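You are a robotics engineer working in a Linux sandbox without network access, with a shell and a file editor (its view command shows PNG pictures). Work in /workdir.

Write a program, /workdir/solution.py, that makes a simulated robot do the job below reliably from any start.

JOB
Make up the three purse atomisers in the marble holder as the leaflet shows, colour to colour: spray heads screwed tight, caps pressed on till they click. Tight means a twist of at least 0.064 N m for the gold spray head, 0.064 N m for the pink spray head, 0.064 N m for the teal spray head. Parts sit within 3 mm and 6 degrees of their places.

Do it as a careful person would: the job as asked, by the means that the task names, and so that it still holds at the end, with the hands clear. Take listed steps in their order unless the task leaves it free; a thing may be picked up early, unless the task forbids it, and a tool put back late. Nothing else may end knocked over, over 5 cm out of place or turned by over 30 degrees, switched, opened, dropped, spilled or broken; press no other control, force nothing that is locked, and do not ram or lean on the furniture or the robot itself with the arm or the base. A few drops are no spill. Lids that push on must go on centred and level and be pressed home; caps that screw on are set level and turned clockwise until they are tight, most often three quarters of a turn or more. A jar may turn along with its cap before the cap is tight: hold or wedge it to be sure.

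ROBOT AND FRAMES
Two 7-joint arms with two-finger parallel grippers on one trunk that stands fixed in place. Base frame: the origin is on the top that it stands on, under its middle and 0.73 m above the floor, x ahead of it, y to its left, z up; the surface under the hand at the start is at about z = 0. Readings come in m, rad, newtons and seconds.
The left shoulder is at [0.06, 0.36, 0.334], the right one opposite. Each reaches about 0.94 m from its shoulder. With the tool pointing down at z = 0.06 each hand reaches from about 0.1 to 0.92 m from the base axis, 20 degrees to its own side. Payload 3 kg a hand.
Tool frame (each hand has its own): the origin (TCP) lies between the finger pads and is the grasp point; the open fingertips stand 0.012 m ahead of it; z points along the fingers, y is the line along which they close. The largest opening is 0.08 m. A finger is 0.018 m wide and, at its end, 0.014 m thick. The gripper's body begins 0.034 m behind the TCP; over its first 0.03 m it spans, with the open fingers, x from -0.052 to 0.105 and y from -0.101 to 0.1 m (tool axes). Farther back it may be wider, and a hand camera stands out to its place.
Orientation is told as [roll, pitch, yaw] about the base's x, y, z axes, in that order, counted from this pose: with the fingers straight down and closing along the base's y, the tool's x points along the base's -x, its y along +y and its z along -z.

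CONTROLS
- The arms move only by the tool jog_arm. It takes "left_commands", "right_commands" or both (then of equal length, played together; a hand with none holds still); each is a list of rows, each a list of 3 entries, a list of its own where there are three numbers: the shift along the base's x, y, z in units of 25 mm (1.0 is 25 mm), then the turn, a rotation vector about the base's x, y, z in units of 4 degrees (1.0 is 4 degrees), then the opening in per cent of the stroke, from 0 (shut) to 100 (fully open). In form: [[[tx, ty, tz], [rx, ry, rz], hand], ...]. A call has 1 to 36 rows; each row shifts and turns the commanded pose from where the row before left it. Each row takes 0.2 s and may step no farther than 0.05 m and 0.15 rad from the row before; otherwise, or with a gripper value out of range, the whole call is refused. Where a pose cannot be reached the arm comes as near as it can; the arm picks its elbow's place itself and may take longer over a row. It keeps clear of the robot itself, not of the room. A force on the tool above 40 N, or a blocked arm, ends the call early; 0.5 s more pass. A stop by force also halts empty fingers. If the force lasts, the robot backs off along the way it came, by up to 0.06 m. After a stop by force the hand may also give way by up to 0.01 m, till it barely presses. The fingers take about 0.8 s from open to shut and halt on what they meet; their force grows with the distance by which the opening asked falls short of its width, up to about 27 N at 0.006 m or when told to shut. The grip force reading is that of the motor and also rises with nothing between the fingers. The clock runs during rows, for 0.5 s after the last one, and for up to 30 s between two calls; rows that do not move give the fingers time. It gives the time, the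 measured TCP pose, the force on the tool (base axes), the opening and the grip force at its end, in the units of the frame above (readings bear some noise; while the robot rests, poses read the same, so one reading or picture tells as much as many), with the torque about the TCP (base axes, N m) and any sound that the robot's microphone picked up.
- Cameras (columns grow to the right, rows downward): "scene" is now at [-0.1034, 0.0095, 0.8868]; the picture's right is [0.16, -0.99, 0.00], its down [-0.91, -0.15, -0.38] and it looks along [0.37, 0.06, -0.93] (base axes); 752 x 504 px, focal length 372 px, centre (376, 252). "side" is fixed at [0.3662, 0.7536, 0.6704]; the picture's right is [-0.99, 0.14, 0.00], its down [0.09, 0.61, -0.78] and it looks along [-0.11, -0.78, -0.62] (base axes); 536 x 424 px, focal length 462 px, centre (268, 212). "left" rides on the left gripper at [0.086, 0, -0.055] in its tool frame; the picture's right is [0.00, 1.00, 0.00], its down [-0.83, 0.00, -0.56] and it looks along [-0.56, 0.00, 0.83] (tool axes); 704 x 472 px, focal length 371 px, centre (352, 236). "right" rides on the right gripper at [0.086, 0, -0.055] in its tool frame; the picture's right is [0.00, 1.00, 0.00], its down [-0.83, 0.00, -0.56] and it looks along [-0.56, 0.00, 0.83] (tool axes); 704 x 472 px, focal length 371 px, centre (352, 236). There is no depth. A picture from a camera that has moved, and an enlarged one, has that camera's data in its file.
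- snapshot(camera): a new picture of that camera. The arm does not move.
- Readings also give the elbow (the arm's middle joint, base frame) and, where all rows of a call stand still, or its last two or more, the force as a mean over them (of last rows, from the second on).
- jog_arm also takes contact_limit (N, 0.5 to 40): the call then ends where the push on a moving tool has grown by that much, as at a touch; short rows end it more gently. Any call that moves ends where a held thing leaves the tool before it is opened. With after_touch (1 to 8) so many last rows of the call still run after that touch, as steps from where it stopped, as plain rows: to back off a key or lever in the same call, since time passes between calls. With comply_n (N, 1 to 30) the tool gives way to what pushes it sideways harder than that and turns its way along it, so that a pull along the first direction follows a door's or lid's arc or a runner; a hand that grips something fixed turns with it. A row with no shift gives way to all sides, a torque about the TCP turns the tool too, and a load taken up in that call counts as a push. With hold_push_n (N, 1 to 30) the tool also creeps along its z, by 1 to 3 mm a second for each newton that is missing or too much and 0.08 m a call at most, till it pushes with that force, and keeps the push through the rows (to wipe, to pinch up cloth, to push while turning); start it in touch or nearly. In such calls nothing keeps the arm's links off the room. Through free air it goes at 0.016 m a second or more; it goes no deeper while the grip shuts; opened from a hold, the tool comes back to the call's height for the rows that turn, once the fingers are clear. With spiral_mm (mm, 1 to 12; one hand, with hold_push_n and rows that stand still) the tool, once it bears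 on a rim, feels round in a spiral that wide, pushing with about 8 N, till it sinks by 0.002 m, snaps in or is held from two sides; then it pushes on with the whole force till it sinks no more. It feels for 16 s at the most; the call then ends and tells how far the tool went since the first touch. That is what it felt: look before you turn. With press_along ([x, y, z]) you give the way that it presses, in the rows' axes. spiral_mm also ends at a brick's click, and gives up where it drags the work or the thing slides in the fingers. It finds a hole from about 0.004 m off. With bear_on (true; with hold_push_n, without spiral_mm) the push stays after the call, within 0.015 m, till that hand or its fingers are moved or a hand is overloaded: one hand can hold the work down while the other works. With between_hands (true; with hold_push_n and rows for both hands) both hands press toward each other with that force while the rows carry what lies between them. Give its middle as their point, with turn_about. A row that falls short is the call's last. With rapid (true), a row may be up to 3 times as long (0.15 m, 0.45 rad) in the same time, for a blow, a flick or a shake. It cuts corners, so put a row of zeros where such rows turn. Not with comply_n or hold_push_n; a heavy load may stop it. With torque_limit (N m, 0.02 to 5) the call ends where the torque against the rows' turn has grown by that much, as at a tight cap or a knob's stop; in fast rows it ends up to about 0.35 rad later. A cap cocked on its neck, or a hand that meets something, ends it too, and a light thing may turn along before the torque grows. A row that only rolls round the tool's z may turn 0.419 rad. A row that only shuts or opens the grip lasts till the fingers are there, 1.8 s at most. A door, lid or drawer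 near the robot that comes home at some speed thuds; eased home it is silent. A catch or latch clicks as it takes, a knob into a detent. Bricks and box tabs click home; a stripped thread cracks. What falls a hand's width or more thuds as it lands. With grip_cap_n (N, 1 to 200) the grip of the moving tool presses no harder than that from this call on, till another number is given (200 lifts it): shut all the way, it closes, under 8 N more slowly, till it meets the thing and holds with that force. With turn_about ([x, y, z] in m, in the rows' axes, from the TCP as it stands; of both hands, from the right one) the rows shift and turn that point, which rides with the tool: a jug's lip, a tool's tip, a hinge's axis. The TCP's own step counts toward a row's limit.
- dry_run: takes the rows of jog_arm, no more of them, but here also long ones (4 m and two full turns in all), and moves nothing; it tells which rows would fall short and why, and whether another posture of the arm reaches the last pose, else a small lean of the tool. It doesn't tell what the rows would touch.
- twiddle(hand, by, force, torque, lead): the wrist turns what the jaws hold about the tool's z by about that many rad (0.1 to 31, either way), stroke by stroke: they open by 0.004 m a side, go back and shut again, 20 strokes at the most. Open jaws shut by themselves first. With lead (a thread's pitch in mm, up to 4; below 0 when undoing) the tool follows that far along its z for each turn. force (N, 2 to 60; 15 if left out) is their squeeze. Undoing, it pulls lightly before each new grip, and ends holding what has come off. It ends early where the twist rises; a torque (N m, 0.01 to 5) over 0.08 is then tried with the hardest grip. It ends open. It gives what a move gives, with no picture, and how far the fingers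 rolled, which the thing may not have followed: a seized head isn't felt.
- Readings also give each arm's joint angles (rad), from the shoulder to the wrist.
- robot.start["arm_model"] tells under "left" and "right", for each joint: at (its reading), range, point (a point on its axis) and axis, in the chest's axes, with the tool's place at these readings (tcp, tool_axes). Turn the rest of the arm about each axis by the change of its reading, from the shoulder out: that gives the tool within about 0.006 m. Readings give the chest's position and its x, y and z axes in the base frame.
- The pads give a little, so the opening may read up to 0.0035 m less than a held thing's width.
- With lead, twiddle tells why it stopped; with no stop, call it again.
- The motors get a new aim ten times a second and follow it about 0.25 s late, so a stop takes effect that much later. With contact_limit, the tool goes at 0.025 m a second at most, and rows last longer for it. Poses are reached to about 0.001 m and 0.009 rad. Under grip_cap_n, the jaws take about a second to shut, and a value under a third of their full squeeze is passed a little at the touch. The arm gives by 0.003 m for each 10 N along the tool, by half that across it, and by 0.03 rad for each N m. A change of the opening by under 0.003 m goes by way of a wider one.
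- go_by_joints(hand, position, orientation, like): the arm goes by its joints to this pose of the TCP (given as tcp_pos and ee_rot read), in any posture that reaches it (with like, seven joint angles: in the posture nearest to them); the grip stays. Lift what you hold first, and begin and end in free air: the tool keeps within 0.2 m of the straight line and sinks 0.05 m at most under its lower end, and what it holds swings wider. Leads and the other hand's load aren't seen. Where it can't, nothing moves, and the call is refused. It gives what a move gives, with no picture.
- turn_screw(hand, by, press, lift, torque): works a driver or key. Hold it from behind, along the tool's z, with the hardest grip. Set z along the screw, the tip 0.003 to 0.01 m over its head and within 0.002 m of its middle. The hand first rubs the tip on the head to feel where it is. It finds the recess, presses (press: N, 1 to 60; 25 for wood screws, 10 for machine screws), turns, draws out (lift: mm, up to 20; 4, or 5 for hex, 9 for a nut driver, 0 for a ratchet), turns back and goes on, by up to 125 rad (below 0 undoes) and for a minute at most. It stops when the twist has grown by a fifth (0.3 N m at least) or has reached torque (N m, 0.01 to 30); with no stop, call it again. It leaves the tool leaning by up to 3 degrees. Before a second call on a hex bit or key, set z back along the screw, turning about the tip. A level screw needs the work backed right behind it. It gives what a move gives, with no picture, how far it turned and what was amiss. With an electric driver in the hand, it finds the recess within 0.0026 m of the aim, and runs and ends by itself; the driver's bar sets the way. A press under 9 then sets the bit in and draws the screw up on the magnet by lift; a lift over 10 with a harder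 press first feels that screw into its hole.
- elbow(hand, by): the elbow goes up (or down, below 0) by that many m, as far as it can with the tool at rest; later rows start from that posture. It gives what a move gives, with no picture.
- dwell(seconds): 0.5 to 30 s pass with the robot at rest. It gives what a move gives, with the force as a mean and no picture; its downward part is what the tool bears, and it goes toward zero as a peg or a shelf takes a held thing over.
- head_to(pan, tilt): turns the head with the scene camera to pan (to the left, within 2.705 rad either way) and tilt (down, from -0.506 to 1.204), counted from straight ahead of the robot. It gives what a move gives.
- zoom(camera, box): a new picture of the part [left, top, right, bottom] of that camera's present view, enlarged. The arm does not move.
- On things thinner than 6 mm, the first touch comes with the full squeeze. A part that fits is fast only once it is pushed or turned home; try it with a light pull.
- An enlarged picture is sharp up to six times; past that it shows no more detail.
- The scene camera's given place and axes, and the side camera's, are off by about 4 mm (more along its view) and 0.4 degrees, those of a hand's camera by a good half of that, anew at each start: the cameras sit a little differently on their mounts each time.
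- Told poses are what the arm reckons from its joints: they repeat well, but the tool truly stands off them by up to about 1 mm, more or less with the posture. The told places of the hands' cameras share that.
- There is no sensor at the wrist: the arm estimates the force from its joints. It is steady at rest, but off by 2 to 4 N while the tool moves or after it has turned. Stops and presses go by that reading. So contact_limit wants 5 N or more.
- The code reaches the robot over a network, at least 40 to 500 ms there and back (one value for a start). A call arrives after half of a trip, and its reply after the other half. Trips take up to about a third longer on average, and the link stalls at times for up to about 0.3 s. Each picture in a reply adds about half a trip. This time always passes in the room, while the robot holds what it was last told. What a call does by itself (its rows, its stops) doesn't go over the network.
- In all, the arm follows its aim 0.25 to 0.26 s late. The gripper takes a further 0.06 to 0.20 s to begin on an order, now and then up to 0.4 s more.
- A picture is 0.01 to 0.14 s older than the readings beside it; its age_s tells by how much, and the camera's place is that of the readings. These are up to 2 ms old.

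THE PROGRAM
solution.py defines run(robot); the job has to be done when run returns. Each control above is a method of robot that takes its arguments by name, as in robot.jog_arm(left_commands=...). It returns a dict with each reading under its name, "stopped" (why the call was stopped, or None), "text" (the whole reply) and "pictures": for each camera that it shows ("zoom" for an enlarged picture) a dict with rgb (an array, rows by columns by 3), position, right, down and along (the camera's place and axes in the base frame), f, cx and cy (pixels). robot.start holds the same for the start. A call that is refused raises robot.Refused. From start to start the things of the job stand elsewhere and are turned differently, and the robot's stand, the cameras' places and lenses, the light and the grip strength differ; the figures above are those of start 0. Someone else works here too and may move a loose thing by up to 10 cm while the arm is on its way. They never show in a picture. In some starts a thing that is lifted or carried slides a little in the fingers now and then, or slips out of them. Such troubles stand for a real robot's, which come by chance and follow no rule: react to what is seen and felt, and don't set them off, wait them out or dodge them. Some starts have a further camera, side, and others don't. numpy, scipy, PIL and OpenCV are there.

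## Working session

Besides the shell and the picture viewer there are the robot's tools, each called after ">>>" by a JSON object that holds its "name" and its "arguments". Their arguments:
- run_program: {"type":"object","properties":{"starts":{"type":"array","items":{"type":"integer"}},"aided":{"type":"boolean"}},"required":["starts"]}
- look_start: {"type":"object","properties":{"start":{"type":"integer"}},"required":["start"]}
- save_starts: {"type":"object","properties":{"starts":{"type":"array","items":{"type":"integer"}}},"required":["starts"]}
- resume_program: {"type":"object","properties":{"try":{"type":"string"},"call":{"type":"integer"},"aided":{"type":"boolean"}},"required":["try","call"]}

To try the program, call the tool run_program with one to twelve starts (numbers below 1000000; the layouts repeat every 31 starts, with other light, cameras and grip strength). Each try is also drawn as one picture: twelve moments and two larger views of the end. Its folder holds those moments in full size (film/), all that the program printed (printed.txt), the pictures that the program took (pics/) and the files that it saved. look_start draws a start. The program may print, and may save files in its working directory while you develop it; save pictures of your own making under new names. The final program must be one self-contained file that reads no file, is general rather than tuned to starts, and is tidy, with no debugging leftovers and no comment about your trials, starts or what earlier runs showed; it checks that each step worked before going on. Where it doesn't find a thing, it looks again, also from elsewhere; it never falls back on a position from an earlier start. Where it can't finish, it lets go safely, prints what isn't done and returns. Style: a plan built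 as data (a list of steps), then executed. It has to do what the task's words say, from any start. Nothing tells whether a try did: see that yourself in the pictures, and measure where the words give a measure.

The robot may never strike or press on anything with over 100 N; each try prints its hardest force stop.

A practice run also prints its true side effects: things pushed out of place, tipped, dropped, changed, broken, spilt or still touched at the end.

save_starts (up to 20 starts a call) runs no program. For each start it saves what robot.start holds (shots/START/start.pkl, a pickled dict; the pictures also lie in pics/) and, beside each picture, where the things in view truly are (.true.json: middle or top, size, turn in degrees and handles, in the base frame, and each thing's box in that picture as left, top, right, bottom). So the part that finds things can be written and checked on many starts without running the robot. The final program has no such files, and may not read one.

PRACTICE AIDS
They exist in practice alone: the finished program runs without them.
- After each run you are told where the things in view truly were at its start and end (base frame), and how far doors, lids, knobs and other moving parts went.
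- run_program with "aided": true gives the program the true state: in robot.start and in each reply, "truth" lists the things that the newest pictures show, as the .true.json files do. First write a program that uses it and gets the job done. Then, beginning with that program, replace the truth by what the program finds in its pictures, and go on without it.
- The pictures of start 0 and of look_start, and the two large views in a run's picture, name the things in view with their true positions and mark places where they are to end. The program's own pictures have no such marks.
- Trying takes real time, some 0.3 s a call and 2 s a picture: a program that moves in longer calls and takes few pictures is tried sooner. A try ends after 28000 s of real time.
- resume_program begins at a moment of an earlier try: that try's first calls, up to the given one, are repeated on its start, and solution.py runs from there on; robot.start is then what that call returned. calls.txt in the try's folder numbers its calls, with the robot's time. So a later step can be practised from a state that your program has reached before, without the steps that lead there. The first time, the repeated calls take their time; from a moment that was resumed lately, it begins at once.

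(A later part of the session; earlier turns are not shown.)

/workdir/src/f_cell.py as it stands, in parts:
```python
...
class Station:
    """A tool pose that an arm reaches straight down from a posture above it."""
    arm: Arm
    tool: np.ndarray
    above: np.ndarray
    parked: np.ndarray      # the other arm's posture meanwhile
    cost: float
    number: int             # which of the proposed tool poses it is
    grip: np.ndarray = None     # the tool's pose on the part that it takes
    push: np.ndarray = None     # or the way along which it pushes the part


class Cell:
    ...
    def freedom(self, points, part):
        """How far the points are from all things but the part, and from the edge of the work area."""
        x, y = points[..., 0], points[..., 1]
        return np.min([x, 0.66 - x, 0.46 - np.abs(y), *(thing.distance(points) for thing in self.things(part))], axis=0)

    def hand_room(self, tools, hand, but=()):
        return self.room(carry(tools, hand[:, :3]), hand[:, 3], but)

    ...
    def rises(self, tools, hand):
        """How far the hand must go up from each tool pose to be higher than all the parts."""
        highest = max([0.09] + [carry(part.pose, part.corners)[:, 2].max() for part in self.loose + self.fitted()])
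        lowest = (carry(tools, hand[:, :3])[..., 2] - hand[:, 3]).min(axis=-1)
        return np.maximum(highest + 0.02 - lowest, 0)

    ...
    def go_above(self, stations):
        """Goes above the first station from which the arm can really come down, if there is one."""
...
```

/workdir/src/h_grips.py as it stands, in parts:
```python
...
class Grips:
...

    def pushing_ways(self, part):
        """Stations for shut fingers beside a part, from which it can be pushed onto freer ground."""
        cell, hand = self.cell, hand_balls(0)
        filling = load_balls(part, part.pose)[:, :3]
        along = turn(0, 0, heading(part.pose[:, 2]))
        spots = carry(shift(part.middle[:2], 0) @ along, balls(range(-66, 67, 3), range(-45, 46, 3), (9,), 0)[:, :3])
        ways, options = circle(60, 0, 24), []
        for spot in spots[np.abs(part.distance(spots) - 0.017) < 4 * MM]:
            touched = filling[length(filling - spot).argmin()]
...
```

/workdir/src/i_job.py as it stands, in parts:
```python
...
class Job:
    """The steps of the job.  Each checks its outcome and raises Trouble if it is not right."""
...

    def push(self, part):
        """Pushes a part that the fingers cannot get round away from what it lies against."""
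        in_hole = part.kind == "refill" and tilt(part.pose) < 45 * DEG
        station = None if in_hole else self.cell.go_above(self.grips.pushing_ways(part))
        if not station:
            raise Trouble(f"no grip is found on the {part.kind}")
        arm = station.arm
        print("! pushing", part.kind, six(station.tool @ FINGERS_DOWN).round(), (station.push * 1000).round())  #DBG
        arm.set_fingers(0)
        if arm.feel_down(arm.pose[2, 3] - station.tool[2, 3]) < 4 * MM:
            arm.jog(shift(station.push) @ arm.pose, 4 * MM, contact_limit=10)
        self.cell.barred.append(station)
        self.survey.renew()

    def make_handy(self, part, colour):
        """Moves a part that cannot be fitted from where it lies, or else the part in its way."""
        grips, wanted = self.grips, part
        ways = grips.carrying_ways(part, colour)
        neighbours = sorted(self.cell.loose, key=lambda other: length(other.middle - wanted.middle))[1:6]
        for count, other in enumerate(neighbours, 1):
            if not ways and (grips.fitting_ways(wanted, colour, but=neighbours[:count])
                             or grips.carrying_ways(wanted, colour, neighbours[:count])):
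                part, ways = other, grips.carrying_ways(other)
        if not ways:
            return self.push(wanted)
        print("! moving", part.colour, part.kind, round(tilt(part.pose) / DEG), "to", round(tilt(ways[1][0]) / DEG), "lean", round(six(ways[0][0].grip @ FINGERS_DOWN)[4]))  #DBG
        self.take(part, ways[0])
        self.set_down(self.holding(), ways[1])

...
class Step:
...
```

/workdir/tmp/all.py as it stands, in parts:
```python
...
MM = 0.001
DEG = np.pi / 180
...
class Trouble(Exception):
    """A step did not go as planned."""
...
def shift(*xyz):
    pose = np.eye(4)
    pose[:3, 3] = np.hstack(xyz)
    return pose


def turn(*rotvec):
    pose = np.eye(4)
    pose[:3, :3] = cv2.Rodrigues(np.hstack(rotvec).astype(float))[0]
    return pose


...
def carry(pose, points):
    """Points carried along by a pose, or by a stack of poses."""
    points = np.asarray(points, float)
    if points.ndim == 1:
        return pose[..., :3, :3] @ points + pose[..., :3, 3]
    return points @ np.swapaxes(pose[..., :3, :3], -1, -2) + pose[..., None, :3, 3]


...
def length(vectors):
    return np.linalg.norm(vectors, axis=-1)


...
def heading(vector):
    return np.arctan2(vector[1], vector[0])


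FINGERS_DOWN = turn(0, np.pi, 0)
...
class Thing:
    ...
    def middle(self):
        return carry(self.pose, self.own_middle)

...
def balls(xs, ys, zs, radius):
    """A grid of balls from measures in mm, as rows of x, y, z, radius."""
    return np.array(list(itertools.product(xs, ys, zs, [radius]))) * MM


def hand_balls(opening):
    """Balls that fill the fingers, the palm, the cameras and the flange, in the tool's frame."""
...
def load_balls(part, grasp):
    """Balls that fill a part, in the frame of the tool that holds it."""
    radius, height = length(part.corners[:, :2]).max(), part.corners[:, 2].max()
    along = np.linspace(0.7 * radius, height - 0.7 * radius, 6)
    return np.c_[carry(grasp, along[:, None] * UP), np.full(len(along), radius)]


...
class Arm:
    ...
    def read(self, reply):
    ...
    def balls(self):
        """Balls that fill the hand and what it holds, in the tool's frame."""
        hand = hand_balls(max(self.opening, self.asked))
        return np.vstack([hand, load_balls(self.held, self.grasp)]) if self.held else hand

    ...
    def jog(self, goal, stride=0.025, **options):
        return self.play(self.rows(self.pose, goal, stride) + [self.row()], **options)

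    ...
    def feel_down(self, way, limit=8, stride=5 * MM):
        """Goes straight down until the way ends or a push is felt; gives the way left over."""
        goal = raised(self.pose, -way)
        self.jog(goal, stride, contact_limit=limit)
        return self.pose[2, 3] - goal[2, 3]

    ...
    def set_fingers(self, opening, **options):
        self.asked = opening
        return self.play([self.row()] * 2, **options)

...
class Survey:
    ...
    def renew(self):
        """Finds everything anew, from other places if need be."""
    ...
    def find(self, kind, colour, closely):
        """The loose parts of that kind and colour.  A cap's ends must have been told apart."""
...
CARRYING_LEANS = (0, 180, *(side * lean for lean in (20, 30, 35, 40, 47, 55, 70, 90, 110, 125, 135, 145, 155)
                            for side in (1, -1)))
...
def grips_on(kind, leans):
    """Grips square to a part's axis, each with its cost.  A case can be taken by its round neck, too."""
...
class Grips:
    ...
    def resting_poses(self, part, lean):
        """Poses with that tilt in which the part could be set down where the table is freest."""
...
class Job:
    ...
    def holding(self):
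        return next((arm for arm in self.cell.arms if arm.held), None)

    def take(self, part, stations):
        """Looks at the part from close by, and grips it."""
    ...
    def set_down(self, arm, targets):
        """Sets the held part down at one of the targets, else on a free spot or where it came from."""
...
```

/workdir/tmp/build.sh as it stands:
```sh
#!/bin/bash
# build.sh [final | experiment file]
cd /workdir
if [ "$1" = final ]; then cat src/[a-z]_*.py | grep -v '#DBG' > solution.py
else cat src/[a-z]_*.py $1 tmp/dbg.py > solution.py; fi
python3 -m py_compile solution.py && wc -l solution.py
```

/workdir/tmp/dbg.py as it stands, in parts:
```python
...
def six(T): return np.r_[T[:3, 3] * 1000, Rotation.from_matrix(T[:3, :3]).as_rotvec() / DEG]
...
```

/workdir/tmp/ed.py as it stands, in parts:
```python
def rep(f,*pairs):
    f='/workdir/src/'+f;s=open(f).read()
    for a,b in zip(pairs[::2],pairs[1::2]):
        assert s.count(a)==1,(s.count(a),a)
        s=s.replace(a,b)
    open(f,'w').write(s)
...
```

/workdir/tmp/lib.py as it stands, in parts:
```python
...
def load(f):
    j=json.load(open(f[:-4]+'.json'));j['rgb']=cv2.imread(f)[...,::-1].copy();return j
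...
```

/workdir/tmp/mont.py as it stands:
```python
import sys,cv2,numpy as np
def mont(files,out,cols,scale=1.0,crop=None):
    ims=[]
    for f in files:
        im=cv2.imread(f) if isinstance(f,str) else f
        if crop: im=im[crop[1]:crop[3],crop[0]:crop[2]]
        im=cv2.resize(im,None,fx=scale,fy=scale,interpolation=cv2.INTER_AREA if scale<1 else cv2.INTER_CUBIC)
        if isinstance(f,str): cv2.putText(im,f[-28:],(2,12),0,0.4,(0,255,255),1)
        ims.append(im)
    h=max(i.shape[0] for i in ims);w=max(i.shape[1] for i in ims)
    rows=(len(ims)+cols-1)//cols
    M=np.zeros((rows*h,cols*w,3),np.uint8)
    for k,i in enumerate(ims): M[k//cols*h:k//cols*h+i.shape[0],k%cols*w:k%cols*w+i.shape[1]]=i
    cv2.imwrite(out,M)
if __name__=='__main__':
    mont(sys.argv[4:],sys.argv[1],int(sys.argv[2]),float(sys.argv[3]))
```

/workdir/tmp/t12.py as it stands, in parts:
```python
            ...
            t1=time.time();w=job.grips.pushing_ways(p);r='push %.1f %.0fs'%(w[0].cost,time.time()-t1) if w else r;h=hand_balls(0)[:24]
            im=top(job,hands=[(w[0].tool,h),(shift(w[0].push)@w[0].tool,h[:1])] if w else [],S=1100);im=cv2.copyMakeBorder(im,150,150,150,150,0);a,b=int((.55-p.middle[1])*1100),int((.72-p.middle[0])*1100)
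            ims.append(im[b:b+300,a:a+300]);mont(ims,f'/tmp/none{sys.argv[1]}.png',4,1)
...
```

>>> {"name": "resume_program", "arguments": {"try": "017_start135", "call": 56, "aided": true}}

```text
start 135: the program ran to its end; ended at 2333 s after 927 calls; force stops 1, the hardest at 40 N; side effects: none; picture: runs/019_start135/film.png
truly, at the start (base frame, m): marble holder middle [0.162, 0.051, 0.015], turned -109.0 degrees; gold atomiser case middle [0.398, 0.395, 0.035], turned 56.0 degrees; perfume refill middle [0.295, 0.324, 0.046], turned -88.0 degrees; pink atomiser case middle [0.424, 0.072, 0.035], turned -147.0 degrees; perfume refill middle [0.297, 0.268, 0.046], turned -88.0 degrees; teal atomiser case middle [0.284, 0.421, 0.035], turned 176.0 degrees; perfume refill middle [0.299, 0.212, 0.046], turned -88.0 degrees; gold spray head middle [0.372, -0.039, 0.022], turned 162.0 degrees; gold atomiser cap middle [0.358, 0.037, 0.019], turned 88.0 degrees; pink spray head middle [0.178, -0.25, 0.022], turned -99.0 degrees; pink atomiser cap middle [0.183, -0.168, 0.019], turned 11.0 degrees; teal spray head middle [0.382, -0.306, 0.022], turned 93.0 degrees; teal atomiser cap middle [0.444, -0.207, 0.015], turned -83.0 degrees; purse spray leaflet middle [0.596, 0.005, 0.133], turned -97.0 degrees; cap board middle [0.318, -0.178, 0.006], turned -86.0 degrees; refill board middle [0.337, 0.27, 0.008], turned -88.0 degrees
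truly, at the end (base frame, m): marble holder middle [0.162, 0.051, 0.015], turned -109.0 degrees; gold atomiser case middle [0.189, 0.108, 0.043], turned -108.0 degrees; perfume refill middle [0.15, -0.01, 0.054], turned -51.0 degrees; pink atomiser case middle [0.17, 0.048, 0.043], turned 162.0 degrees; perfume refill middle [0.17, 0.048, 0.054], turned 47.0 degrees; teal atomiser case middle [0.15, -0.01, 0.043], turned -108.0 degrees; perfume refill middle [0.189, 0.108, 0.054], turned 43.0 degrees; gold spray head middle [0.189, 0.108, 0.09], turned -19.0 degrees; gold atomiser cap middle [0.189, 0.108, 0.099], turned 54.0 degrees; pink spray head middle [0.17, 0.048, 0.09], turned -31.0 degrees; pink atomiser cap middle [0.17, 0.048, 0.099], turned 53.0 degrees; teal spray head middle [0.15, -0.01, 0.09], turned -94.0 degrees; teal atomiser cap middle [0.15, -0.01, 0.099], turned -4.0 degrees
6  0.24 0.01] True
! pushing case [539. 240.  29. -12. -39. -33.] [30. 52.  0.]
! searching [('case', 'gold')]
! look at [0.6  0.25 0.01] True
! moving gold case 90 to 90 lean -110
! look at [0.26 0.01 0.01] True
! moving gold case 90 to 0 lean 70
! look at [ 0.48 -0.34  0.03] True
! 472 fit the case of the pink atomiser the part has slipped out of the fingers
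! moving pink case 90 to 90 lean -90
! moving pink case 90 to 0 lean 70
! refused right [ 1.02  0.18  0.32  1.83  0.12  1.07 -1.02] [ 1.01  0.96  0.41  1.17 -0.37  0.82 -3.21] it found no way there; nothing moved
! slid refill [  0.2   -0.98 -11.46  -0.47   0.16   0.03]
! 789 fit the cap of the gold atomiser the part has slipped out of the fingers
! look at [0.48 0.15 0.01] True
! moving gold cap 90 to 90 lean -90
! look at [0.42 0.02 0.01] True
! moving teal cap 90 to 90 lean -90
All three atomisers are made up.
real 2787 cpu 622
```

```bash
cd /workdir; grep -n -E '^!|passed its limit|blocked' runs/019_start135/log.txt | cut -c1-260 | head -70
```

```text
26:! pushing case [501. 214.  15.  -0.  -0.  -2.] [16. 58.  0.]
46:! pushing case [505. 220.  15.  -0.  -0.  -6.] [16. 58.  0.]
66:! pushing case [508. 227.  15.  -0.  -0. -10.] [16. 58.  0.]
86:! pushing case [507. 224.  15.  -0.  -0. -10.] [16. 58.  0.]
106:! pushing case [509. 234.  15.  -0.  -0. -10.] [30. 52.  0.]
126:! pushing case [520. 251.  15.  -0.  -0. -19.] [42. 42.  0.]
146:! pushing case [530. 242.  16.  -5. -20. -28.] [30. 52.  0.]
166:! 126 fit the case of the gold atomiser the case does not come to lie so that it can be fitted
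185:! pushing case [531. 242.  16.  -5. -20. -29.] [30. 52.  0.]
205:! pushing case [533. 247.  16.  -5. -20. -29.] [30. 52.  0.]
207:    #155 t594.2 jog_arm r {'contact_limit': 10} p[541.7 260.1  15.3] F[-0.9, 0.0, 1.1] M[-0.12, -0.11, 0.07] o14.0 g0.2 ['stops so far: 1, the hardest at 40 N', 'stopped in row 6 (right hand): the force on the tool passed its limit at 40 N (the readings ar
230:! pushing case [530. 253.  16.  -5. -20. -29.] [42. 42.  0.]
256:! pushing case [535. 247.  16.  -5. -20. -29.] [30. 52.  0.]
282:! pushing case [537. 256.  16.  -5. -20. -29.] [42. 42.  0.]
306:! searching [('case', 'gold')]
312:! pushing case [540. 248.  20. -30. -12. -33.] [30. 52.  0.]
336:! searching [('case', 'gold')]
342:! pushing case [538. 249.  29. -12. -39. -33.] [30. 52.  0.]
369:! searching [('case', 'gold')]
373:! 284 fit the case of the gold atomiser the case does not come to lie so that it can be fitted
395:! searching [('case', 'gold')]
401:! look at [0.6  0.24 0.01] True
406:! pushing case [538. 251.  16.  -6. -19. -34.] [42. 42.  0.]
430:! searching [('case', 'gold')]
435:! look at [0.6  0.24 0.01] True
440:! pushing case [539. 240.  29. -12. -39. -33.] [30. 52.  0.]
464:! searching [('case', 'gold')]
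469:! look at [0.6  0.25 0.01] True
471:! moving gold case 90 to 90 lean -110
510:! look at [0.26 0.01 0.01] True
512:! moving gold case 90 to 0 lean 70
550:! look at [ 0.48 -0.34  0.03] True
598:! 472 fit the case of the pink atomiser the part has slipped out of the fingers
618:! moving pink case 90 to 90 lean -90
651:! moving pink case 90 to 0 lean 70
733:! refused right [ 1.02  0.18  0.32  1.83  0.12  1.07 -1.02] [ 1.01  0.96  0.41  1.17 -0.37  0.82 -3.21] it found no way there; nothing moved
839:! slid refill [  0.2   -0.98 -11.46  -0.47   0.16   0.03]
1034:! 789 fit the cap of the gold atomiser the part has slipped out of the fingers
1048:! look at [0.48 0.15 0.01] True
1051:! moving gold cap 90 to 90 lean -90
1075:! look at [0.42 0.02 0.01] True
1151:! moving teal cap 90 to 90 lean -90
```

```bash
cd /workdir; grep -n -E "^! push|contact_limit': 10|gold case at|passed its limit|blocked" runs/019_start135/log.txt | cut -c1-420 | head -52; ls runs/019_start135/*.jpg | head -30
```

```text
22:  0.61 gold case at [552.5 238.9  13.8] tilt 90.0 | err [ 0.5  0.9 -0.2] true tilt 90 dyaw 44.5
26:! pushing case [501. 214.  15.  -0.  -0.  -2.] [16. 58.  0.]
28:    #34 t191.5 jog_arm l {'contact_limit': 10} p[515.3 272.2  14.3] F[-2.2, -0.2, -2.5] M[0.01, -0.21, 0.06] o0.0 g22.5 
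44:  0.58 gold case at [558.9 241.2  13.8] tilt 90.0 | err [ 0.9  0.2 -0.2] true tilt 90 dyaw -30.6
46:! pushing case [505. 220.  15.  -0.  -0.  -6.] [16. 58.  0.]
48:    #47 t239.4 jog_arm l {'contact_limit': 10} p[521.7 278.   14.4] F[-2.0, -0.4, -3.6] M[0.07, -0.21, -0.1] o0.0 g22.7 
63:  0.62 gold case at [562.2 242.2  13.8] tilt 90.0 | err [ 1.2  0.2 -0.2] true tilt 90 dyaw -43.1
66:! pushing case [508. 227.  15.  -0.  -0. -10.] [16. 58.  0.]
68:    #60 t285.0 jog_arm l {'contact_limit': 10} p[524.1 285.6  14.1] F[1.1, -1.5, -3.8] M[0.05, 0.0, -0.07] o0.0 g22.2 
83:  0.61 gold case at [562.  242.2  13.8] tilt 90.0 | err [ 1.   0.2 -0.2] true tilt 90 dyaw -29.7
86:! pushing case [507. 224.  15.  -0.  -0. -10.] [16. 58.  0.]
88:    #76 t334.8 jog_arm r {'contact_limit': 10} p[522.5 281.3  14.1] F[-1.2, -0.5, 0.6] M[0.12, -0.15, -0.08] o0.0 g22.9 
103:  0.62 gold case at [562.4 242.3  13.8] tilt 90.0 | err [ 0.4  0.3 -0.2] true tilt 90 dyaw 43.1
106:! pushing case [509. 234.  15.  -0.  -0. -10.] [30. 52.  0.]
108:    #90 t383.6 jog_arm l {'contact_limit': 10} p[539.2 286.3  14.8] F[1.6, -2.9, 0.5] M[0.34, 0.18, -0.13] o0.0 g23.2 
123:  0.59 gold case at [575.1 244.6  13.8] tilt 90.0 | err [ 1.1  0.6 -0.2] true tilt 90 dyaw -44.5
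126:! pushing case [520. 251.  15.  -0.  -0. -19.] [42. 42.  0.]
128:    #103 t428.8 jog_arm l {'contact_limit': 10} p[562.1 293.6  14.2] F[0.5, -1.9, 0.7] M[0.2, 0.04, -0.09] o0.0 g23.1 
145:  0.47 gold case at [589.1 244.1  13.8] tilt 90.0 | err [ 1.1  0.1 -0.2] true tilt 90 dyaw -19.9
146:! pushing case [530. 242.  16.  -5. -20. -28.] [30. 52.  0.]
148:    #117 t477.9 jog_arm r {'contact_limit': 10} p[551.5 277.2  17.8] F[0.8, -0.2, 0.8] M[0.03, 0.27, 0.31] o0.0 g22.6 ['right hand out of reach, approached as far as the arm can: row 12 (row 12: the arm is stretched; short by 0.003 m and 0.0 rad)']
165:  0.48 gold case at [589.5 243.9  13.8] tilt 90.0 | err [ 0.5 -0.1 -0.2] true tilt 90 dyaw -21.9
183:  0.48 gold case at [589.6 243.9  13.8] tilt 90.0 | err [ 0.6 -0.1 -0.2] true tilt 90 dyaw -17.9
185:! pushing case [531. 242.  16.  -5. -20. -29.] [30. 52.  0.]
187:    #140 t544.2 jog_arm l {'contact_limit': 10} p[560.8 292.9  15.8] F[0.7, -1.0, 0.9] M[-0.02, 0.06, 0.0] o0.0 g22.6 
204:  0.48 gold case at [589.5 243.8  13.8] tilt 90.0 | err [ 0.5 -0.2 -0.2] true tilt 90 dyaw -13.0
205:! pushing case [533. 247.  16.  -5. -20. -29.] [30. 52.  0.]
207:    #155 t594.2 jog_arm r {'contact_limit': 10} p[541.7 260.1  15.3] F[-0.9, 0.0, 1.1] M[-0.12, -0.11, 0.07] o14.0 g0.2 ['stops so far: 1, the hardest at 40 N', 'stopped in row 6 (right hand): the force on the tool passed its limit at 40 N (the readings are from after the stop); the commanded pose is now the measured one']
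227:  0.48 gold case at [589.6 243.9  13.8] tilt 90.0 | err [ 0.6 -0.1 -0.2] true tilt 90 dyaw -22.9
230:! pushing case [530. 253.  16.  -5. -20. -29.] [42. 42.  0.]
233:    #170 t644.4 jog_arm r {'contact_limit': 10} p[553.3 275.   16.3] F[-0.9, -0.3, -0.3] M[-0.17, -0.21, -0.11] o0.0 g0.0 ['right hand out of reach, approached as far as the arm can: row 10 (row 10: the arm is stretched; short by 0.004 m and 0.0 rad)', 'stops so far: 1, the hardest at 40 N']
253:  0.46 gold case at [591.2 243.1  13.8] tilt 90.0 | err [ 1.2  0.1 -0.2] true tilt 90 dyaw -31.6
256:! pushing case [535. 247.  16.  -5. -20. -29.] [30. 52.  0.]
259:    #185 t695.6 jog_arm l {'contact_limit': 10} p[564.8 299.9  15.5] F[-1.1, 0.1, -1.1] M[-0.08, -0.14, 0.08] o0.0 g22.7 ['stops so far: 1, the hardest at 40 N']
279:  0.46 gold case at [591.3 243.   13.8] tilt 90.0 | err [ 1.3 -0.  -0.2] true tilt 90 dyaw -31.6
282:! pushing case [537. 256.  16.  -5. -20. -29.] [42. 42.  0.]
285:    #200 t744.7 jog_arm l {'contact_limit': 10} p[579.  298.3  15.9] F[0.5, -1.4, -1.2] M[0.02, -0.01, 0.02] o0.0 g22.4 ['stops so far: 1, the hardest at 40 N']
309:  0.41 gold case at [597.4 242.   13.8] tilt 90.0 | err [ 1.4 -0.  -0.2] true tilt 90 dyaw -6.8
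312:! pushing case [540. 248.  20. -30. -12. -33.] [30. 52.  0.]
315:    #229 t799.0 jog_arm l {'contact_limit': 10} p[570.3 300.5  19. ] F[0.3, 1.0, -0.6] M[-0.09, -0.08, -0.03] o0.0 g22.6 ['stops so far: 1, the hardest at 40 N']
339:  0.40 gold case at [597.5 242.   13.8] tilt 90.0 | err [ 1.5 -0.  -0.2] true tilt 90 dyaw -3.9
342:! pushing case [538. 249.  29. -12. -39. -33.] [30. 52.  0.]
345:    #258 t852.3 jog_arm r {'contact_limit': 10} p[547.  263.6  27.9] F[-1.2, -0.5, -0.6] M[-0.03, -0.09, -0.08] o0.0 g0.0 ['right hand out of reach, approached as far as the arm can: row 5 (row 5: the arm is stretched; short by 0.004 m and 0.0 rad)', 'stops so far: 1, the hardest at 40 N']
372:  0.40 gold case at [597.4 242.   13.8] tilt 90.0 | err [ 1.4  0.  -0.2] true tilt 90 dyaw -6.0
398:  0.40 gold case at [597.4 242.   13.8] tilt 90.0 | err [ 1.4 -0.  -0.2] true tilt 90 dyaw 10.3
402:  0.86 gold case at [596.  241.2  13.8] tilt 90.0 | err [ 0.  -0.8 -0.2] true tilt 90 dyaw -39.3
406:! pushing case [538. 251.  16.  -6. -19. -34.] [42. 42.  0.]
409:    #318 t941.9 jog_arm r {'contact_limit': 10} p[554.3 267.6  15.3] F[-0.7, 0.9, 0.7] M[-0.22, 0.21, 0.09] o0.0 g22.8 ['right hand out of reach, approached as far as the arm can: row 7 (row 7: the arm is stretched; short by 0.005 m and 0.0 rad)', 'stops so far: 1, the hardest at 40 N']
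433:  0.40 gold case at [597.4 242.   13.8] tilt 90.0 | err [ 1.4 -0.  -0.2] true tilt 90 dyaw 24.6
436:  0.86 gold case at [596.2 241.   13.8] tilt 90.0 | err [ 0.2 -1.  -0.2] true tilt 90 dyaw 40.4
440:! pushing case [539. 240.  29. -12. -39. -33.] [30. 52.  0.]
443:    #351 t1005.6 jog_arm r {'contact_limit': 10} p[551.1 261.5  28.2] F[0.4, -1.0, 1.4] M[0.19, 0.04, -0.19] o0.0 g22.6 ['right hand out of reach, approached as far as the arm can: row 7 (row 7: the arm is stretched; short by 0.003 m and 0.0 rad)', 'stops so far: 1, the hardest at 40 N']
runs/019_start135/v029_001_over.jpg
runs/019_start135/v042_002_over.jpg
runs/019_start135/v055_003_over.jpg
runs/019_start135/v068_004_over.jpg
runs/019_start135/v085_005_over.jpg
runs/019_start135/v098_006_over.jpg
runs/019_start135/v111_007_over.jpg
runs/019_start135/v126_008_over.jpg
runs/019_start135/v134_009_over.jpg
runs/019_start135/v149_010_over.jpg
runs/019_start135/v164_011_over.jpg
runs/019_start135/v179_012_over.jpg
runs/019_start135/v194_013_over.jpg
runs/019_start135/v209_014_over.jpg
runs/019_start135/v223_015_search.jpg
runs/019_start135/v238_016_over.jpg
runs/019_start135/v252_017_search.jpg
runs/019_start135/v270_018_over.jpg
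runs/019_start135/v284_019_search.jpg
runs/019_start135/v294_020_over.jpg
runs/019_start135/v308_021_search.jpg
runs/019_start135/v311_022_search.jpg
runs/019_start135/v327_023_over.jpg
runs/019_start135/v341_024_search.jpg
runs/019_start135/v344_025_search.jpg
runs/019_start135/v360_026_over.jpg
runs/019_start135/v374_027_search.jpg
runs/019_start135/v377_028_search.jpg
runs/019_start135/v381_029_take.jpg
runs/019_start135/v404_030_over.jpg
```

```bash
cd /workdir; python3 - <<'E'
import cv2,numpy as np
im=cv2.imread('runs/019_start135/v029_001_over.jpg');print(im.shape)
cv2.imwrite('/tmp/a.png',cv2.resize(im,None,fx=.6,fy=.6,interpolation=cv2.INTER_AREA))
E
sed -n 205,209p runs/019_start135/log.txt | cut -c1-400; sed -n 150,158p runs/019_start135/calls.txt; ls runs/019_start135/pics | sed -n 1,5p;  ls runs/019_start135/pics | wc -l
```

```text
(1512, 1504, 3)
! pushing case [533. 247.  16.  -5. -20. -29.] [30. 52.  0.]
    #154 t592.5 jog_arm r {'contact_limit': 8} p[533.5 247.1  16.4] F[0.0, 1.6, -0.8] M[-0.06, 0.04, 0.0] o0.0 g22.9 
    #155 t594.2 jog_arm r {'contact_limit': 10} p[541.7 260.1  15.3] F[-0.9, 0.0, 1.1] M[-0.12, -0.11, 0.07] o14.0 g0.2 ['stops so far: 1, the hardest at 40 N', 'stopped in row 6 (right hand): the force on the tool passed its limit at 40 N (the readings are from after the stop); the commanded pose is now the measured one']
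    #156 t596.6 jog_arm r {} p[541.7 260.1 123.2] F[0.1, 0.0, -0.1] M[-0.09, -0.03, -0.06] o0.0 g0.1 ['stops so far: 1, the hardest at 40 N']
    #157 t599.3 go_by_joints r {} p[577.3  18.9 578.8] F[1.2, -0.1, -2.8] M[-0.21, -0.16, -0.08] o0.0 g0.0 ['stops so far: 1, the hardest at 40 N']
150 388.6 s zoom
151 388.8 s zoom
152 389.0 s zoom
153 389.1 s zoom
154 389.3 s zoom
155 418.7 s go_by_joints
156 418.8 s dry_run
157 419.8 s jog_arm
158 425.0 s jog_arm
071_left.json
071_left.png
072_right.json
072_right.png
073_scene.json
630
```

View /tmp/a.png

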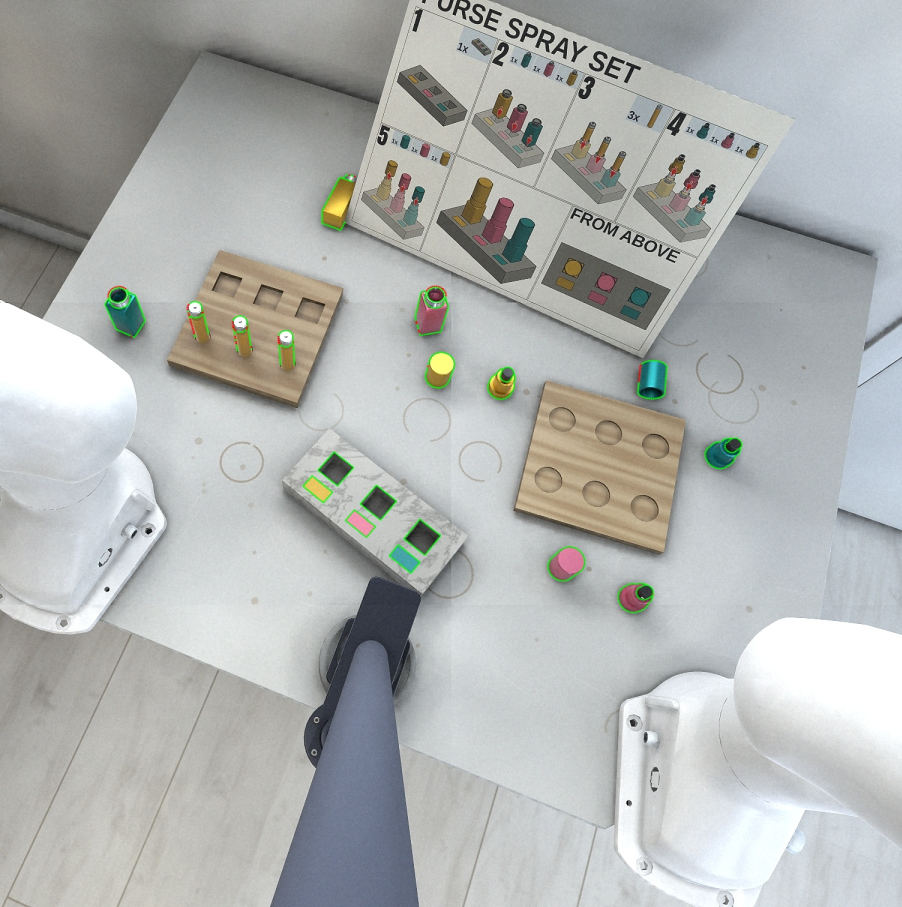

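```bash
cd /workdir; python3 - <<'E'
import json,glob
for f in sorted(glob.glob('runs/019_start135/pics/*.json'))[:400]:
    d=json.load(open(f))
    t=d.get('time_s')
    if t and 588<t<600: print(f,t)
print(d.keys())
E
sed -n 206,214p runs/019_start135/calls.txt; ls runs/019_start135/pics | grep -v zoom | grep png | tr '\n' ' ' | cut -c1-600; ls runs/019_start135/film
```

```text
dict_keys(['position', 'right', 'down', 'along', 'f', 'cx', 'cy', 'age_s'])
206 583.1 s go_by_joints
207 585.6 s go_by_joints
208 585.7 s dry_run
209 587.3 s jog_arm
210 592.5 s jog_arm
211 594.2 s jog_arm
212 596.6 s jog_arm
213 599.3 s go_by_joints
214 602.4 s go_by_joints
071_left.png 072_right.png 073_scene.png 
00_105s.png
01_133s.png
02_229s.png
03_319s.png
04_466s.png
05_632s.png
06_787s.png
07_991s.png
08_1243s.png
09_1529s.png
10_1902s.png
11_2333s.png
```

```bash
cd /workdir/tmp; cat ed.py; cp -r ../src /tmp/src_before_drag; python3 - <<'E'
s=open('../src/h_grips.py').read()
i=s.index('    def pushing_ways')
s=s[:i]+'''    def dragging_ways(self, part):
        """Stations for shut fingers on top of a lying part, from which it can be drawn onto freer ground."""
        cell, hand = self.cell, hand_balls(0)
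        filling = load_balls(part, part.pose)[:, :3]
        along = turn(0, 0, heading(part.pose[:, 2]))
        top = carry(part.pose, part.corners)[:, 2].max()
        touches = []
        for spot, yaw, lean, roll in itertools.product(filling[:5:2], range(0, 360, 90), (0, 20, -20, -40), (0, 20, -20)):
            tool = along @ turn(0, 0, yaw * DEG) @ turn(roll * DEG, lean * DEG, 0) @ FINGERS_DOWN
            tip = carry(tool, (9 * MM * -np.sign(lean), 14 * MM * -np.sign(roll), 12 * MM))
            touches.append((shift(np.r_[spot[:2], top] - tip) @ tool,
                            (abs(lean) + abs(roll) + yaw % 180 / 9) / 10 + 50 * length(spot - part.middle)))
        options = []
        sideways = (0, -30, 30, -60, 60) if part.kind == "case" else (0, -18, 18)       # round parts roll
        for pull in carry(along, balls(range(-120, 121, 30), sideways, (0,), 0)[:, :3]):
            shares = np.linspace(0, 1, 7)
            free = np.minimum(cell.freedom(filling + shares[:, None, None] * pull, part), 0.07)
            gain = free[-1].mean() - free[0].mean()
            if gain > 3 * MM and free.min() > min(free[0].min(), top / 2) - 2 * MM:
                for tool, cost in touches:
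                    if cell.hand_room(np.array([shift(share * pull) @ tool for share in shares]), hand, [part]).min() > MM:
                        options.append((tool, pull, cost + 20 * length(pull) - 150 * gain))
        if not options:
            return []
        tools, pulls, costs = (np.array(column) for column in zip(*options))
        stations = cell.stations(cell.arms, tools, hand, cell.rises(tools, hand), costs, [part])
        return [replace(station, pull=pulls[station.number]) for station in stations]


'''
open('../src/h_grips.py','w').write(s)
s=open('../src/f_cell.py').read()
s=s.replace("    push: np.ndarray = None     # or the way along which it pushes the part","    pull: np.ndarray = None     # or the way along which it drags the part")
open('../src/f_cell.py','w').write(s)
s=open('../src/i_job.py').read()
i=s.index('    def push(self');j=s.index('    def make_handy')
s=s[:i]+'''    def drag(self, part):
        """Draws a lying part that the fingers cannot get round away from what it lies against."""
        lying = abs(part.pose[2, 2]) < 0.7
        station = self.cell.go_above(self.grips.dragging_ways(part)) if lying else None
        if not station:
            raise Trouble(f"no grip is found on the {part.kind}")
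        arm = station.arm
        print("! dragging", part.kind, six(station.tool @ FINGERS_DOWN).round(), (station.pull * 1000).round())  #DBG
        arm.set_fingers(0)
        if arm.feel_down(arm.pose[2, 3] - station.tool[2, 3] - 8 * MM) < 2 * MM:
            if arm.feel_down(0.016, 6, 1.2 * MM) > 2 * MM:
                arm.jog(shift(station.pull) @ arm.pose, 3 * MM, hold_push_n=5, press_along=[0, 0, -1])
        self.cell.barred.append(station)
        self.survey.renew()

'''+s[j:]
s=s.replace("return self.push(wanted)","return self.drag(wanted)")
open('../src/i_job.py','w').write(s)
s=open('t12.py').read()
s=s.replace("pushing_ways","dragging_ways").replace("w[0].push","w[0].pull")
open('t12.py','w').write(s)
E
cat > x20.py <<'E'
def make_plan():
    return [Step("look over the table", Job.look_over_table), Step("fit gold case", Job.fit, ("case", "gold"), "gold")]
ATTEMPTS = 2
E
./build.sh tmp/x20.py; export OMP_NUM_THREADS=1 OPENBLAS_NUM_THREADS=1; (timeout 500 python3 t12.py 1 60 > /tmp/t12_1.txt 2>&1 &  timeout 500 python3 t12.py 2 60 > /tmp/t12_2.txt 2>&1; wait); cat /tmp/t12_[12].txt | awk '{print $3}' | sort | uniq -c; grep -h -E 'push|NONE|Error' /tmp/t12_[12].txt
```

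```text
def rep(f,*pairs):
    f='/workdir/src/'+f;s=open(f).read()
    for a,b in zip(pairs[::2],pairs[1::2]):
        assert s.count(a)==1,(s.count(a),a)
        s=s.replace(a,b)
    open(f,'w').write(s)
def between(f,a,b,new):
    f='/workdir/src/'+f;s=open(f).read();assert s.count(a)==1,a
    i=s.index(a);j=s.index(b,i+len(a)) if b else len(s)
    open(f,'w').write(s[:i]+new+s[j:])
1864 solution.py
      1 NONE
     83 carry
     15 direct
     11 push
12 case push -0.1 2s 4
12 case push 1.9 2s 4
23 refill push 6.3 1s 8
22 case push 1.5 2s 5
25 case push -1.4 4s 7
18 refill push 1.0 4s 11
19 refill push -0.2 5s 13
1 case push 0.1 4s 6
11 case push -3.7 6s 8
13 cap NONE 9
13 refill push 2.2 3s 9
18 case push -0.2 3s 5
```

>>> {"name": "resume_program", "arguments": {"try": "017_start135", "call": 56, "aided": true}}

```text
start 135: the program ran to its end; ended at 361 s after 116 calls; force stops 0; side effects: none; picture: runs/020_start135/film.png
truly, at the start (base frame, m): marble holder middle [0.162, 0.051, 0.015], turned -109.0 degrees; gold atomiser case middle [0.398, 0.395, 0.035], turned 56.0 degrees; perfume refill middle [0.295, 0.324, 0.046], turned -88.0 degrees; pink atomiser case middle [0.424, 0.072, 0.035], turned -147.0 degrees; perfume refill middle [0.297, 0.268, 0.046], turned -88.0 degrees; teal atomiser case middle [0.284, 0.421, 0.035], turned 176.0 degrees; perfume refill middle [0.299, 0.212, 0.046], turned -88.0 degrees; gold spray head middle [0.372, -0.039, 0.022], turned 162.0 degrees; gold atomiser cap middle [0.358, 0.037, 0.019], turned 88.0 degrees; pink spray head middle [0.178, -0.25, 0.022], turned -99.0 degrees; pink atomiser cap middle [0.183, -0.168, 0.019], turned 11.0 degrees; teal spray head middle [0.382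, -0.306, 0.022], turned 93.0 degrees; teal atomiser cap middle [0.444, -0.207, 0.015], turned -83.0 degrees; purse spray leaflet middle [0.596, 0.005, 0.133], turned -97.0 degrees; cap board middle [0.318, -0.178, 0.006], turned -86.0 degrees; refill board middle [0.337, 0.27, 0.008], turned -88.0 degrees
truly, at the end (base frame, m): marble holder middle [0.162, 0.051, 0.015], turned -109.0 degrees; gold atomiser case middle [0.19, 0.108, 0.043], turned -18.0 degrees; perfume refill middle [0.295, 0.324, 0.046], turned -88.0 degrees; pink atomiser case middle [0.424, 0.072, 0.035], turned -147.0 degrees; perfume refill middle [0.297, 0.268, 0.046], turned -88.0 degrees; teal atomiser case middle [0.284, 0.421, 0.035], turned 176.0 degrees; perfume refill middle [0.299, 0.212, 0.046], turned -88.0 degrees; gold spray head middle [0.372, -0.039, 0.022], turned 162.0 degrees; gold atomiser cap middle [0.358, 0.037, 0.019], turned 88.0 degrees; pink spray head middle [0.178, -0.25, 0.022], turned -99.0 degrees; pink atomiser cap middle [0.183, -0.168, 0.019], turned 11.0 degrees; teal spray head middle [0.382, -0.306, 0.022], turned 93.0 degrees; teal atomiser cap middle [0.444, -0.207, 0.015], turned -83.0 degrees
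! dragging case [530. 231.  44. -20.   0.  -2.] [ 2. 60.  0.]
! moving gold case 90 to 90 lean -110
! refused right [ 0.1  -0.6  -0.65  2.3  -0.35  1.5   0.  ] [ 0.8   0.32  0.28  2.21  0.13  0.92 -2.68] it found no way there; nothing moved
! strayed right 0.054404174012525015 [ 0.1  -0.6  -0.65  2.3  -0.35  1.5   0.  ] [-0.17 -0.51 -0.44  2.31 -0.23  1.45 -0.12]
! moving gold case 90 to 0 lean 70
All three atomisers are made up.
real 300 cpu 72
```

```bash
cd /workdir; grep -n -A5 -E "^! drag" runs/020_start135/log.txt | cut -c1-420; grep "gold case at" runs/020_start135/log.txt | head -3; python3 tmp/mont.py /tmp/a.png 1 0.8 /tmp/none1.png /tmp/none2.png
```

```text
26:! dragging case [530. 231.  44. -20.   0.  -2.] [ 2. 60.  0.]
27-    #33 t184.1 jog_arm l {'contact_limit': 8} p[530.  230.8  50.4] F[1.7, -0.7, 0.5] M[0.16, 0.17, 0.1] o0.0 g22.4 
28-    #34 t186.4 jog_arm l {'contact_limit': 6} p[530.3 230.6  44.3] F[-0.3, -0.6, 0.6] M[0.14, -0.02, 0.0] o0.0 g22.8 ["stopped in row 9 (left hand): the force on the tool changed by as much as was asked; the commanded pose now lies on the row's line, as far along as the tool got"]
29-    #35 t191.5 jog_arm l {'hold_push_n': 5, 'press_along': [0, 0, -1]} p[532.7 290.9  44. ] F[-0.7, -1.7, 4.4] M[0.03, -0.15, 0.03] o0.0 g22.3 
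30-holder fits [[np.float64(1.0)], [np.float64(1.0)], [np.float64(1.0)]]
31-   None holder at [161.9  51.7  15. ] tilt 0.1 | err [-0.1  0.7 -0. ] true tilt 0 dyaw 0.5
  0.62 gold case at [552.3 238.8  13.8] tilt 90.0 | err [ 0.3  0.8 -0.2] true tilt 90 dyaw 41.4
  0.74 gold case at [554.3 299.2  13.8] tilt 90.0 | err [ 0.3  0.2 -0.2] true tilt 90 dyaw -14.4
   gold case at [553.8 299.3  14. ] tilt 90.0 | err [-0.2  0.3 -0. ] true tilt 90 dyaw -32.3
```

View /tmp/a.png

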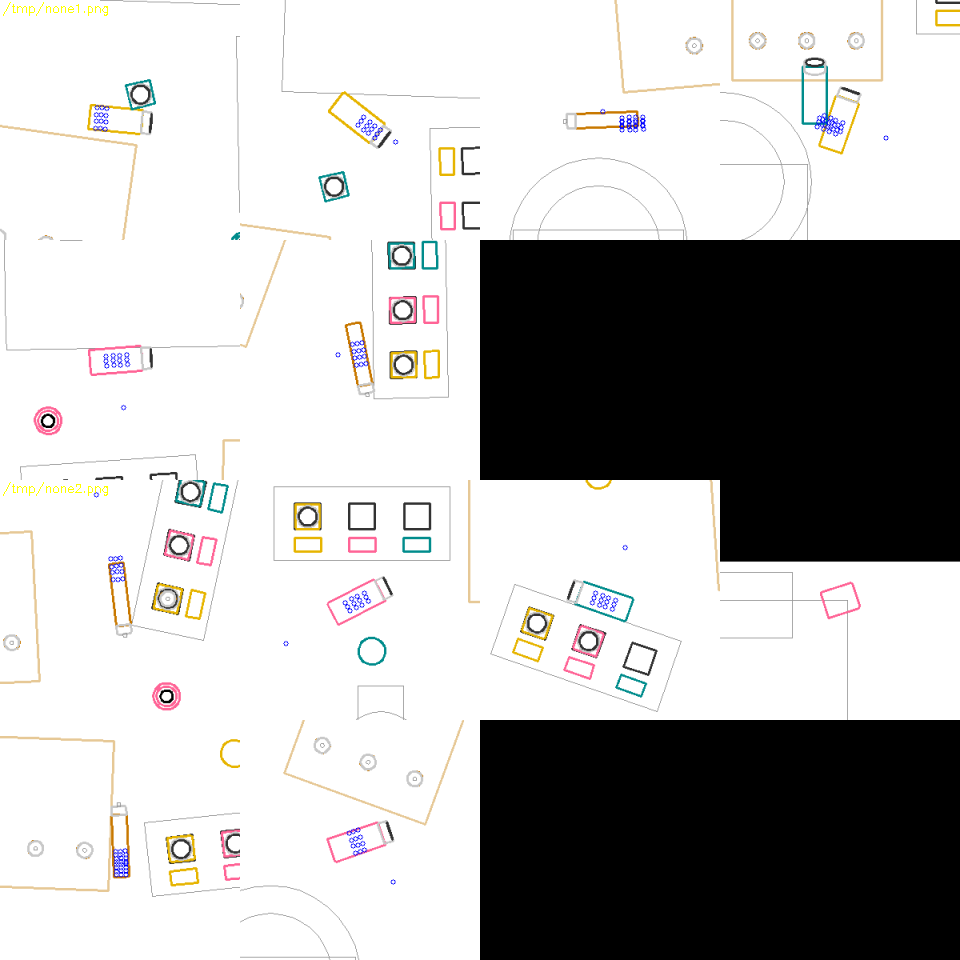

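```bash
cd /workdir/tmp; cat > x21.py <<'E'
def exp(job, kind, colour):
    g = job.grips
    def lying():
        return max(job.survey.find(kind, colour, False), key=lambda p: -abs(p.pose[2, 2]))
    part = lying()
    if abs(part.pose[2, 2]) > 0.7:
        targets = g.resting_poses(part, 101 if kind == "head" else 90)
        takes = g.ways(part, [part.pose], targets, grips_on(kind, CARRYING_LEANS), (), ())
        job.take(part, takes); job.set_down(job.holding(), targets)
    real = g.dragging_ways
    for pull in ((0.05, 0, 0), (0, 0.018, 0)):
        part = lying()
        p = turn(0, 0, heading(part.pose[:, 2]))[:3, :3] @ pull
        p = max((p, -p), key=lambda p: job.cell.freedom(part.middle[None] + p, part)[0])
        fr = job.cell.freedom
        job.cell.freedom = lambda pts, part: 0.02 + 0.3 * length((pts - part.middle).mean(axis=-2, keepdims=True)) + 0 * pts[..., 0]
        ways = [replace(s, pull=p) for s in real(part)]
        job.cell.freedom = fr
        g.dragging_ways = lambda part: ways
        before = part.middle
        job.cell.barred = []
        job.drag(part)
        print("! moved", ((lying().middle - before) * 1000).round())
    g.dragging_ways = real
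def make_plan():
    return [Step("look over the table", Job.look_over_table)] + [Step("x " + k, exp, (k, "gold"), k) for k in ("refill", "cap", "head")]
ATTEMPTS = 2
E
./build.sh tmp/x21.py
```

```text
1888 solution.py
```

>>> {"name": "run_program", "arguments": {"starts": [0,1], "aided": true}}

```text
start 0: the program ran to its end; ended at 404 s after 183 calls; force stops 0; side effects: none; picture: runs/021_start0/film.png
truly, at the start (base frame, m): marble holder middle [0.329, 0.052, 0.015], turned 131.0 degrees; gold atomiser case middle [0.154, 0.074, 0.035], turned 47.0 degrees; perfume refill middle [0.187, 0.313, 0.046], turned -90.0 degrees; pink atomiser case middle [0.274, 0.378, 0.035], turned -118.0 degrees; perfume refill middle [0.187, 0.257, 0.046], turned -90.0 degrees; teal atomiser case middle [0.397, 0.245, 0.035], turned 116.0 degrees; perfume refill middle [0.188, 0.201, 0.046], turned -90.0 degrees; gold spray head middle [0.46, -0.198, 0.012], turned 84.0 degrees; gold atomiser cap middle [0.093, -0.084, 0.019], turned 28.0 degrees; pink spray head middle [0.29, -0.337, 0.022], turned -28.0 degrees; pink atomiser cap middle [0.063, -0.201, 0.019], turned -130.0 degrees; teal spray head middle [0.126, -0.176, 0.022], turned 178.0 degrees; teal atomiser cap middle [0.411, -0.176, 0.019], turned -177.0 degrees; purse spray leaflet middle [0.556, 0.03, 0.133], turned -88.0 degrees; refill board middle [0.227, 0.257, 0.008], turned -90.0 degrees; cap board middle [0.26, -0.185, 0.006], turned -90.0 degrees
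truly, at the end (base frame, m): marble holder middle [0.329, 0.052, 0.015], turned 131.0 degrees; gold atomiser case middle [0.154, 0.074, 0.035], turned 47.0 degrees; perfume refill middle [0.187, 0.313, 0.046], turned -90.0 degrees; pink atomiser case middle [0.274, 0.378, 0.035], turned -118.0 degrees; perfume refill middle [0.44, -0.333, 0.009], turned 30.0 degrees; teal atomiser case middle [0.397, 0.245, 0.035], turned 116.0 degrees; perfume refill middle [0.188, 0.201, 0.046], turned -90.0 degrees; gold spray head middle [0.459, -0.207, 0.013], turned 86.0 degrees; gold atomiser cap middle [0.407, 0.376, 0.015], turned 120.0 degrees; pink spray head middle [0.29, -0.337, 0.022], turned -28.0 degrees; pink atomiser cap middle [0.063, -0.201, 0.019], turned -130.0 degrees; teal spray head middle [0.126, -0.176, 0.022], turned 178.0 degrees; teal atomiser cap middle [0.411, -0.176, 0.019], turned -177.0 degrees
! refused right [-0.   -1.5  -0.49  1.81  1.73  1.37  0.21] [ 0.49 -0.52 -0.11  1.74  1.13  1.33 -0.95] it found no way there; nothing moved
! strayed right 0.07035532584376605 [-0.   -1.5  -0.49  1.81  1.73  1.37  0.21] [ 0.22 -1.59 -0.34  1.81  1.53  1.17  0.2 ]
! dragging refill [ 457. -371.   29.    0.   -0.  120.] [-25.  43.  -0.]
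! moved [-26.  41.  -0.]
! dragging refill [ 431. -330.   29.   -0.   -0.  -60.] [16.  9.  0.]
! moved [5. 3. 0.]
! dragging cap [413. 349.  42.   0.  -0.  30.] [43. 25.  0.]
! moved [ 6.  1. -0.]
! dragging cap [420. 350.  42.   0.  -0.  30.] [-9. 16.  0.]
! moved [-15.  25.   0.]
! dragging head [ 462. -199.   44.   -0.   -0.   -4.] [50. -3. -0.]
! moved [ 2. -1.  0.]
! dragging head [ 473. -200.   44.   -0.   -0.   -3.] [ -1. -18.   0.]
! moved [-2. -8. -0.]
All three atomisers are made up.
real 465 cpu 136

start 1: the program ran to its end; ended at 316 s after 144 calls; force stops 0; side effects: none; picture: runs/021_start1/film.png
truly, at the start (base frame, m): marble holder middle [0.264, 0.021, 0.015], turned -90.0 degrees; gold atomiser case middle [0.348, 0.109, 0.035], turned -112.0 degrees; perfume refill middle [0.22, 0.321, 0.046], turned -90.0 degrees; pink atomiser case middle [0.153, 0.236, 0.035], turned -70.0 degrees; perfume refill middle [0.22, 0.265, 0.046], turned -90.0 degrees; teal atomiser case middle [0.388, 0.306, 0.035], turned 136.0 degrees; perfume refill middle [0.22, 0.209, 0.046], turned -90.0 degrees; gold spray head middle [0.357, 0.031, 0.022], turned 124.0 degrees; gold atomiser cap middle [0.049, -0.208, 0.019], turned -31.0 degrees; pink spray head middle [0.105, -0.163, 0.022], turned 169.0 degrees; pink atomiser cap middle [0.21, -0.307, 0.015], turned -151.0 degrees; teal spray head middle [0.394, -0.216, 0.022], turned 169.0 degrees; teal atomiser cap middle [0.119, 0.01, 0.019], turned -28.0 degrees; purse spray leaflet middle [0.552, 0.112, 0.133], turned -84.0 degrees; refill board middle [0.26, 0.265, 0.008], turned -90.0 degrees; cap board middle [0.26, -0.185, 0.006], turned -90.0 degrees
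truly, at the end (base frame, m): marble holder middle [0.264, 0.021, 0.015], turned -90.0 degrees; gold atomiser case middle [0.348, 0.109, 0.035], turned -112.0 degrees; perfume refill middle [0.22, 0.321, 0.046], turned -90.0 degrees; pink atomiser case middle [0.153, 0.236, 0.035], turned -70.0 degrees; perfume refill middle [0.22, 0.265, 0.046], turned -90.0 degrees; teal atomiser case middle [0.388, 0.306, 0.035], turned 136.0 degrees; perfume refill middle [0.405, -0.33, 0.009], turned 30.0 degrees; gold spray head middle [0.357, 0.031, 0.022], turned 124.0 degrees; gold atomiser cap middle [0.285, -0.399, 0.015], turned -50.0 degrees; pink spray head middle [0.105, -0.163, 0.022], turned 169.0 degrees; pink atomiser cap middle [0.21, -0.307, 0.015], turned -151.0 degrees; teal spray head middle [0.394, -0.216, 0.022], turned 169.0 degrees; teal atomiser cap middle [0.119, 0.01, 0.019], turned -28.0 degrees
! dragging refill [ 418. -369.   29.   -0.   -0.  -60.] [-25.  43.  -0.]
! moved [-25.  43.  -0.]
! dragging refill [ 393. -326.   29.   -0.   -0.  -60.] [16.  9.  0.]
! moved [8. 3. 0.]
! look at [ 0.33 -0.32  0.01] True
! dragging cap [ 329. -327.   42.   -0.   -0. -119.] [-24. -44.  -0.]
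! look at [ 0.28 -0.4   0.01] True
! moved [-47. -71.   0.]
! dragging cap [ 286. -393.   42.   -0.   -0. -140.] [-12.  14.   0.]
! look at [ 0.29 -0.4   0.01] True
! moved [ 2. -2.  0.]
! 136 x head no arm reaches the head
! 144 x head no arm reaches the head
Not done: x head (no arm reaches the head).
real 365 cpu 106
```

```bash
cd /workdir/tmp; python3 - <<'E'
from ed import *
rep('i_job.py','3 * MM, hold_push_n=5, press_along=[0, 0, -1])','3 * MM,\n                        hold_push_n=5, press_along=[0, 0, -1], contact_limit=14)')
E
./build.sh tmp/x20.py
```

```text
1865 solution.py
```

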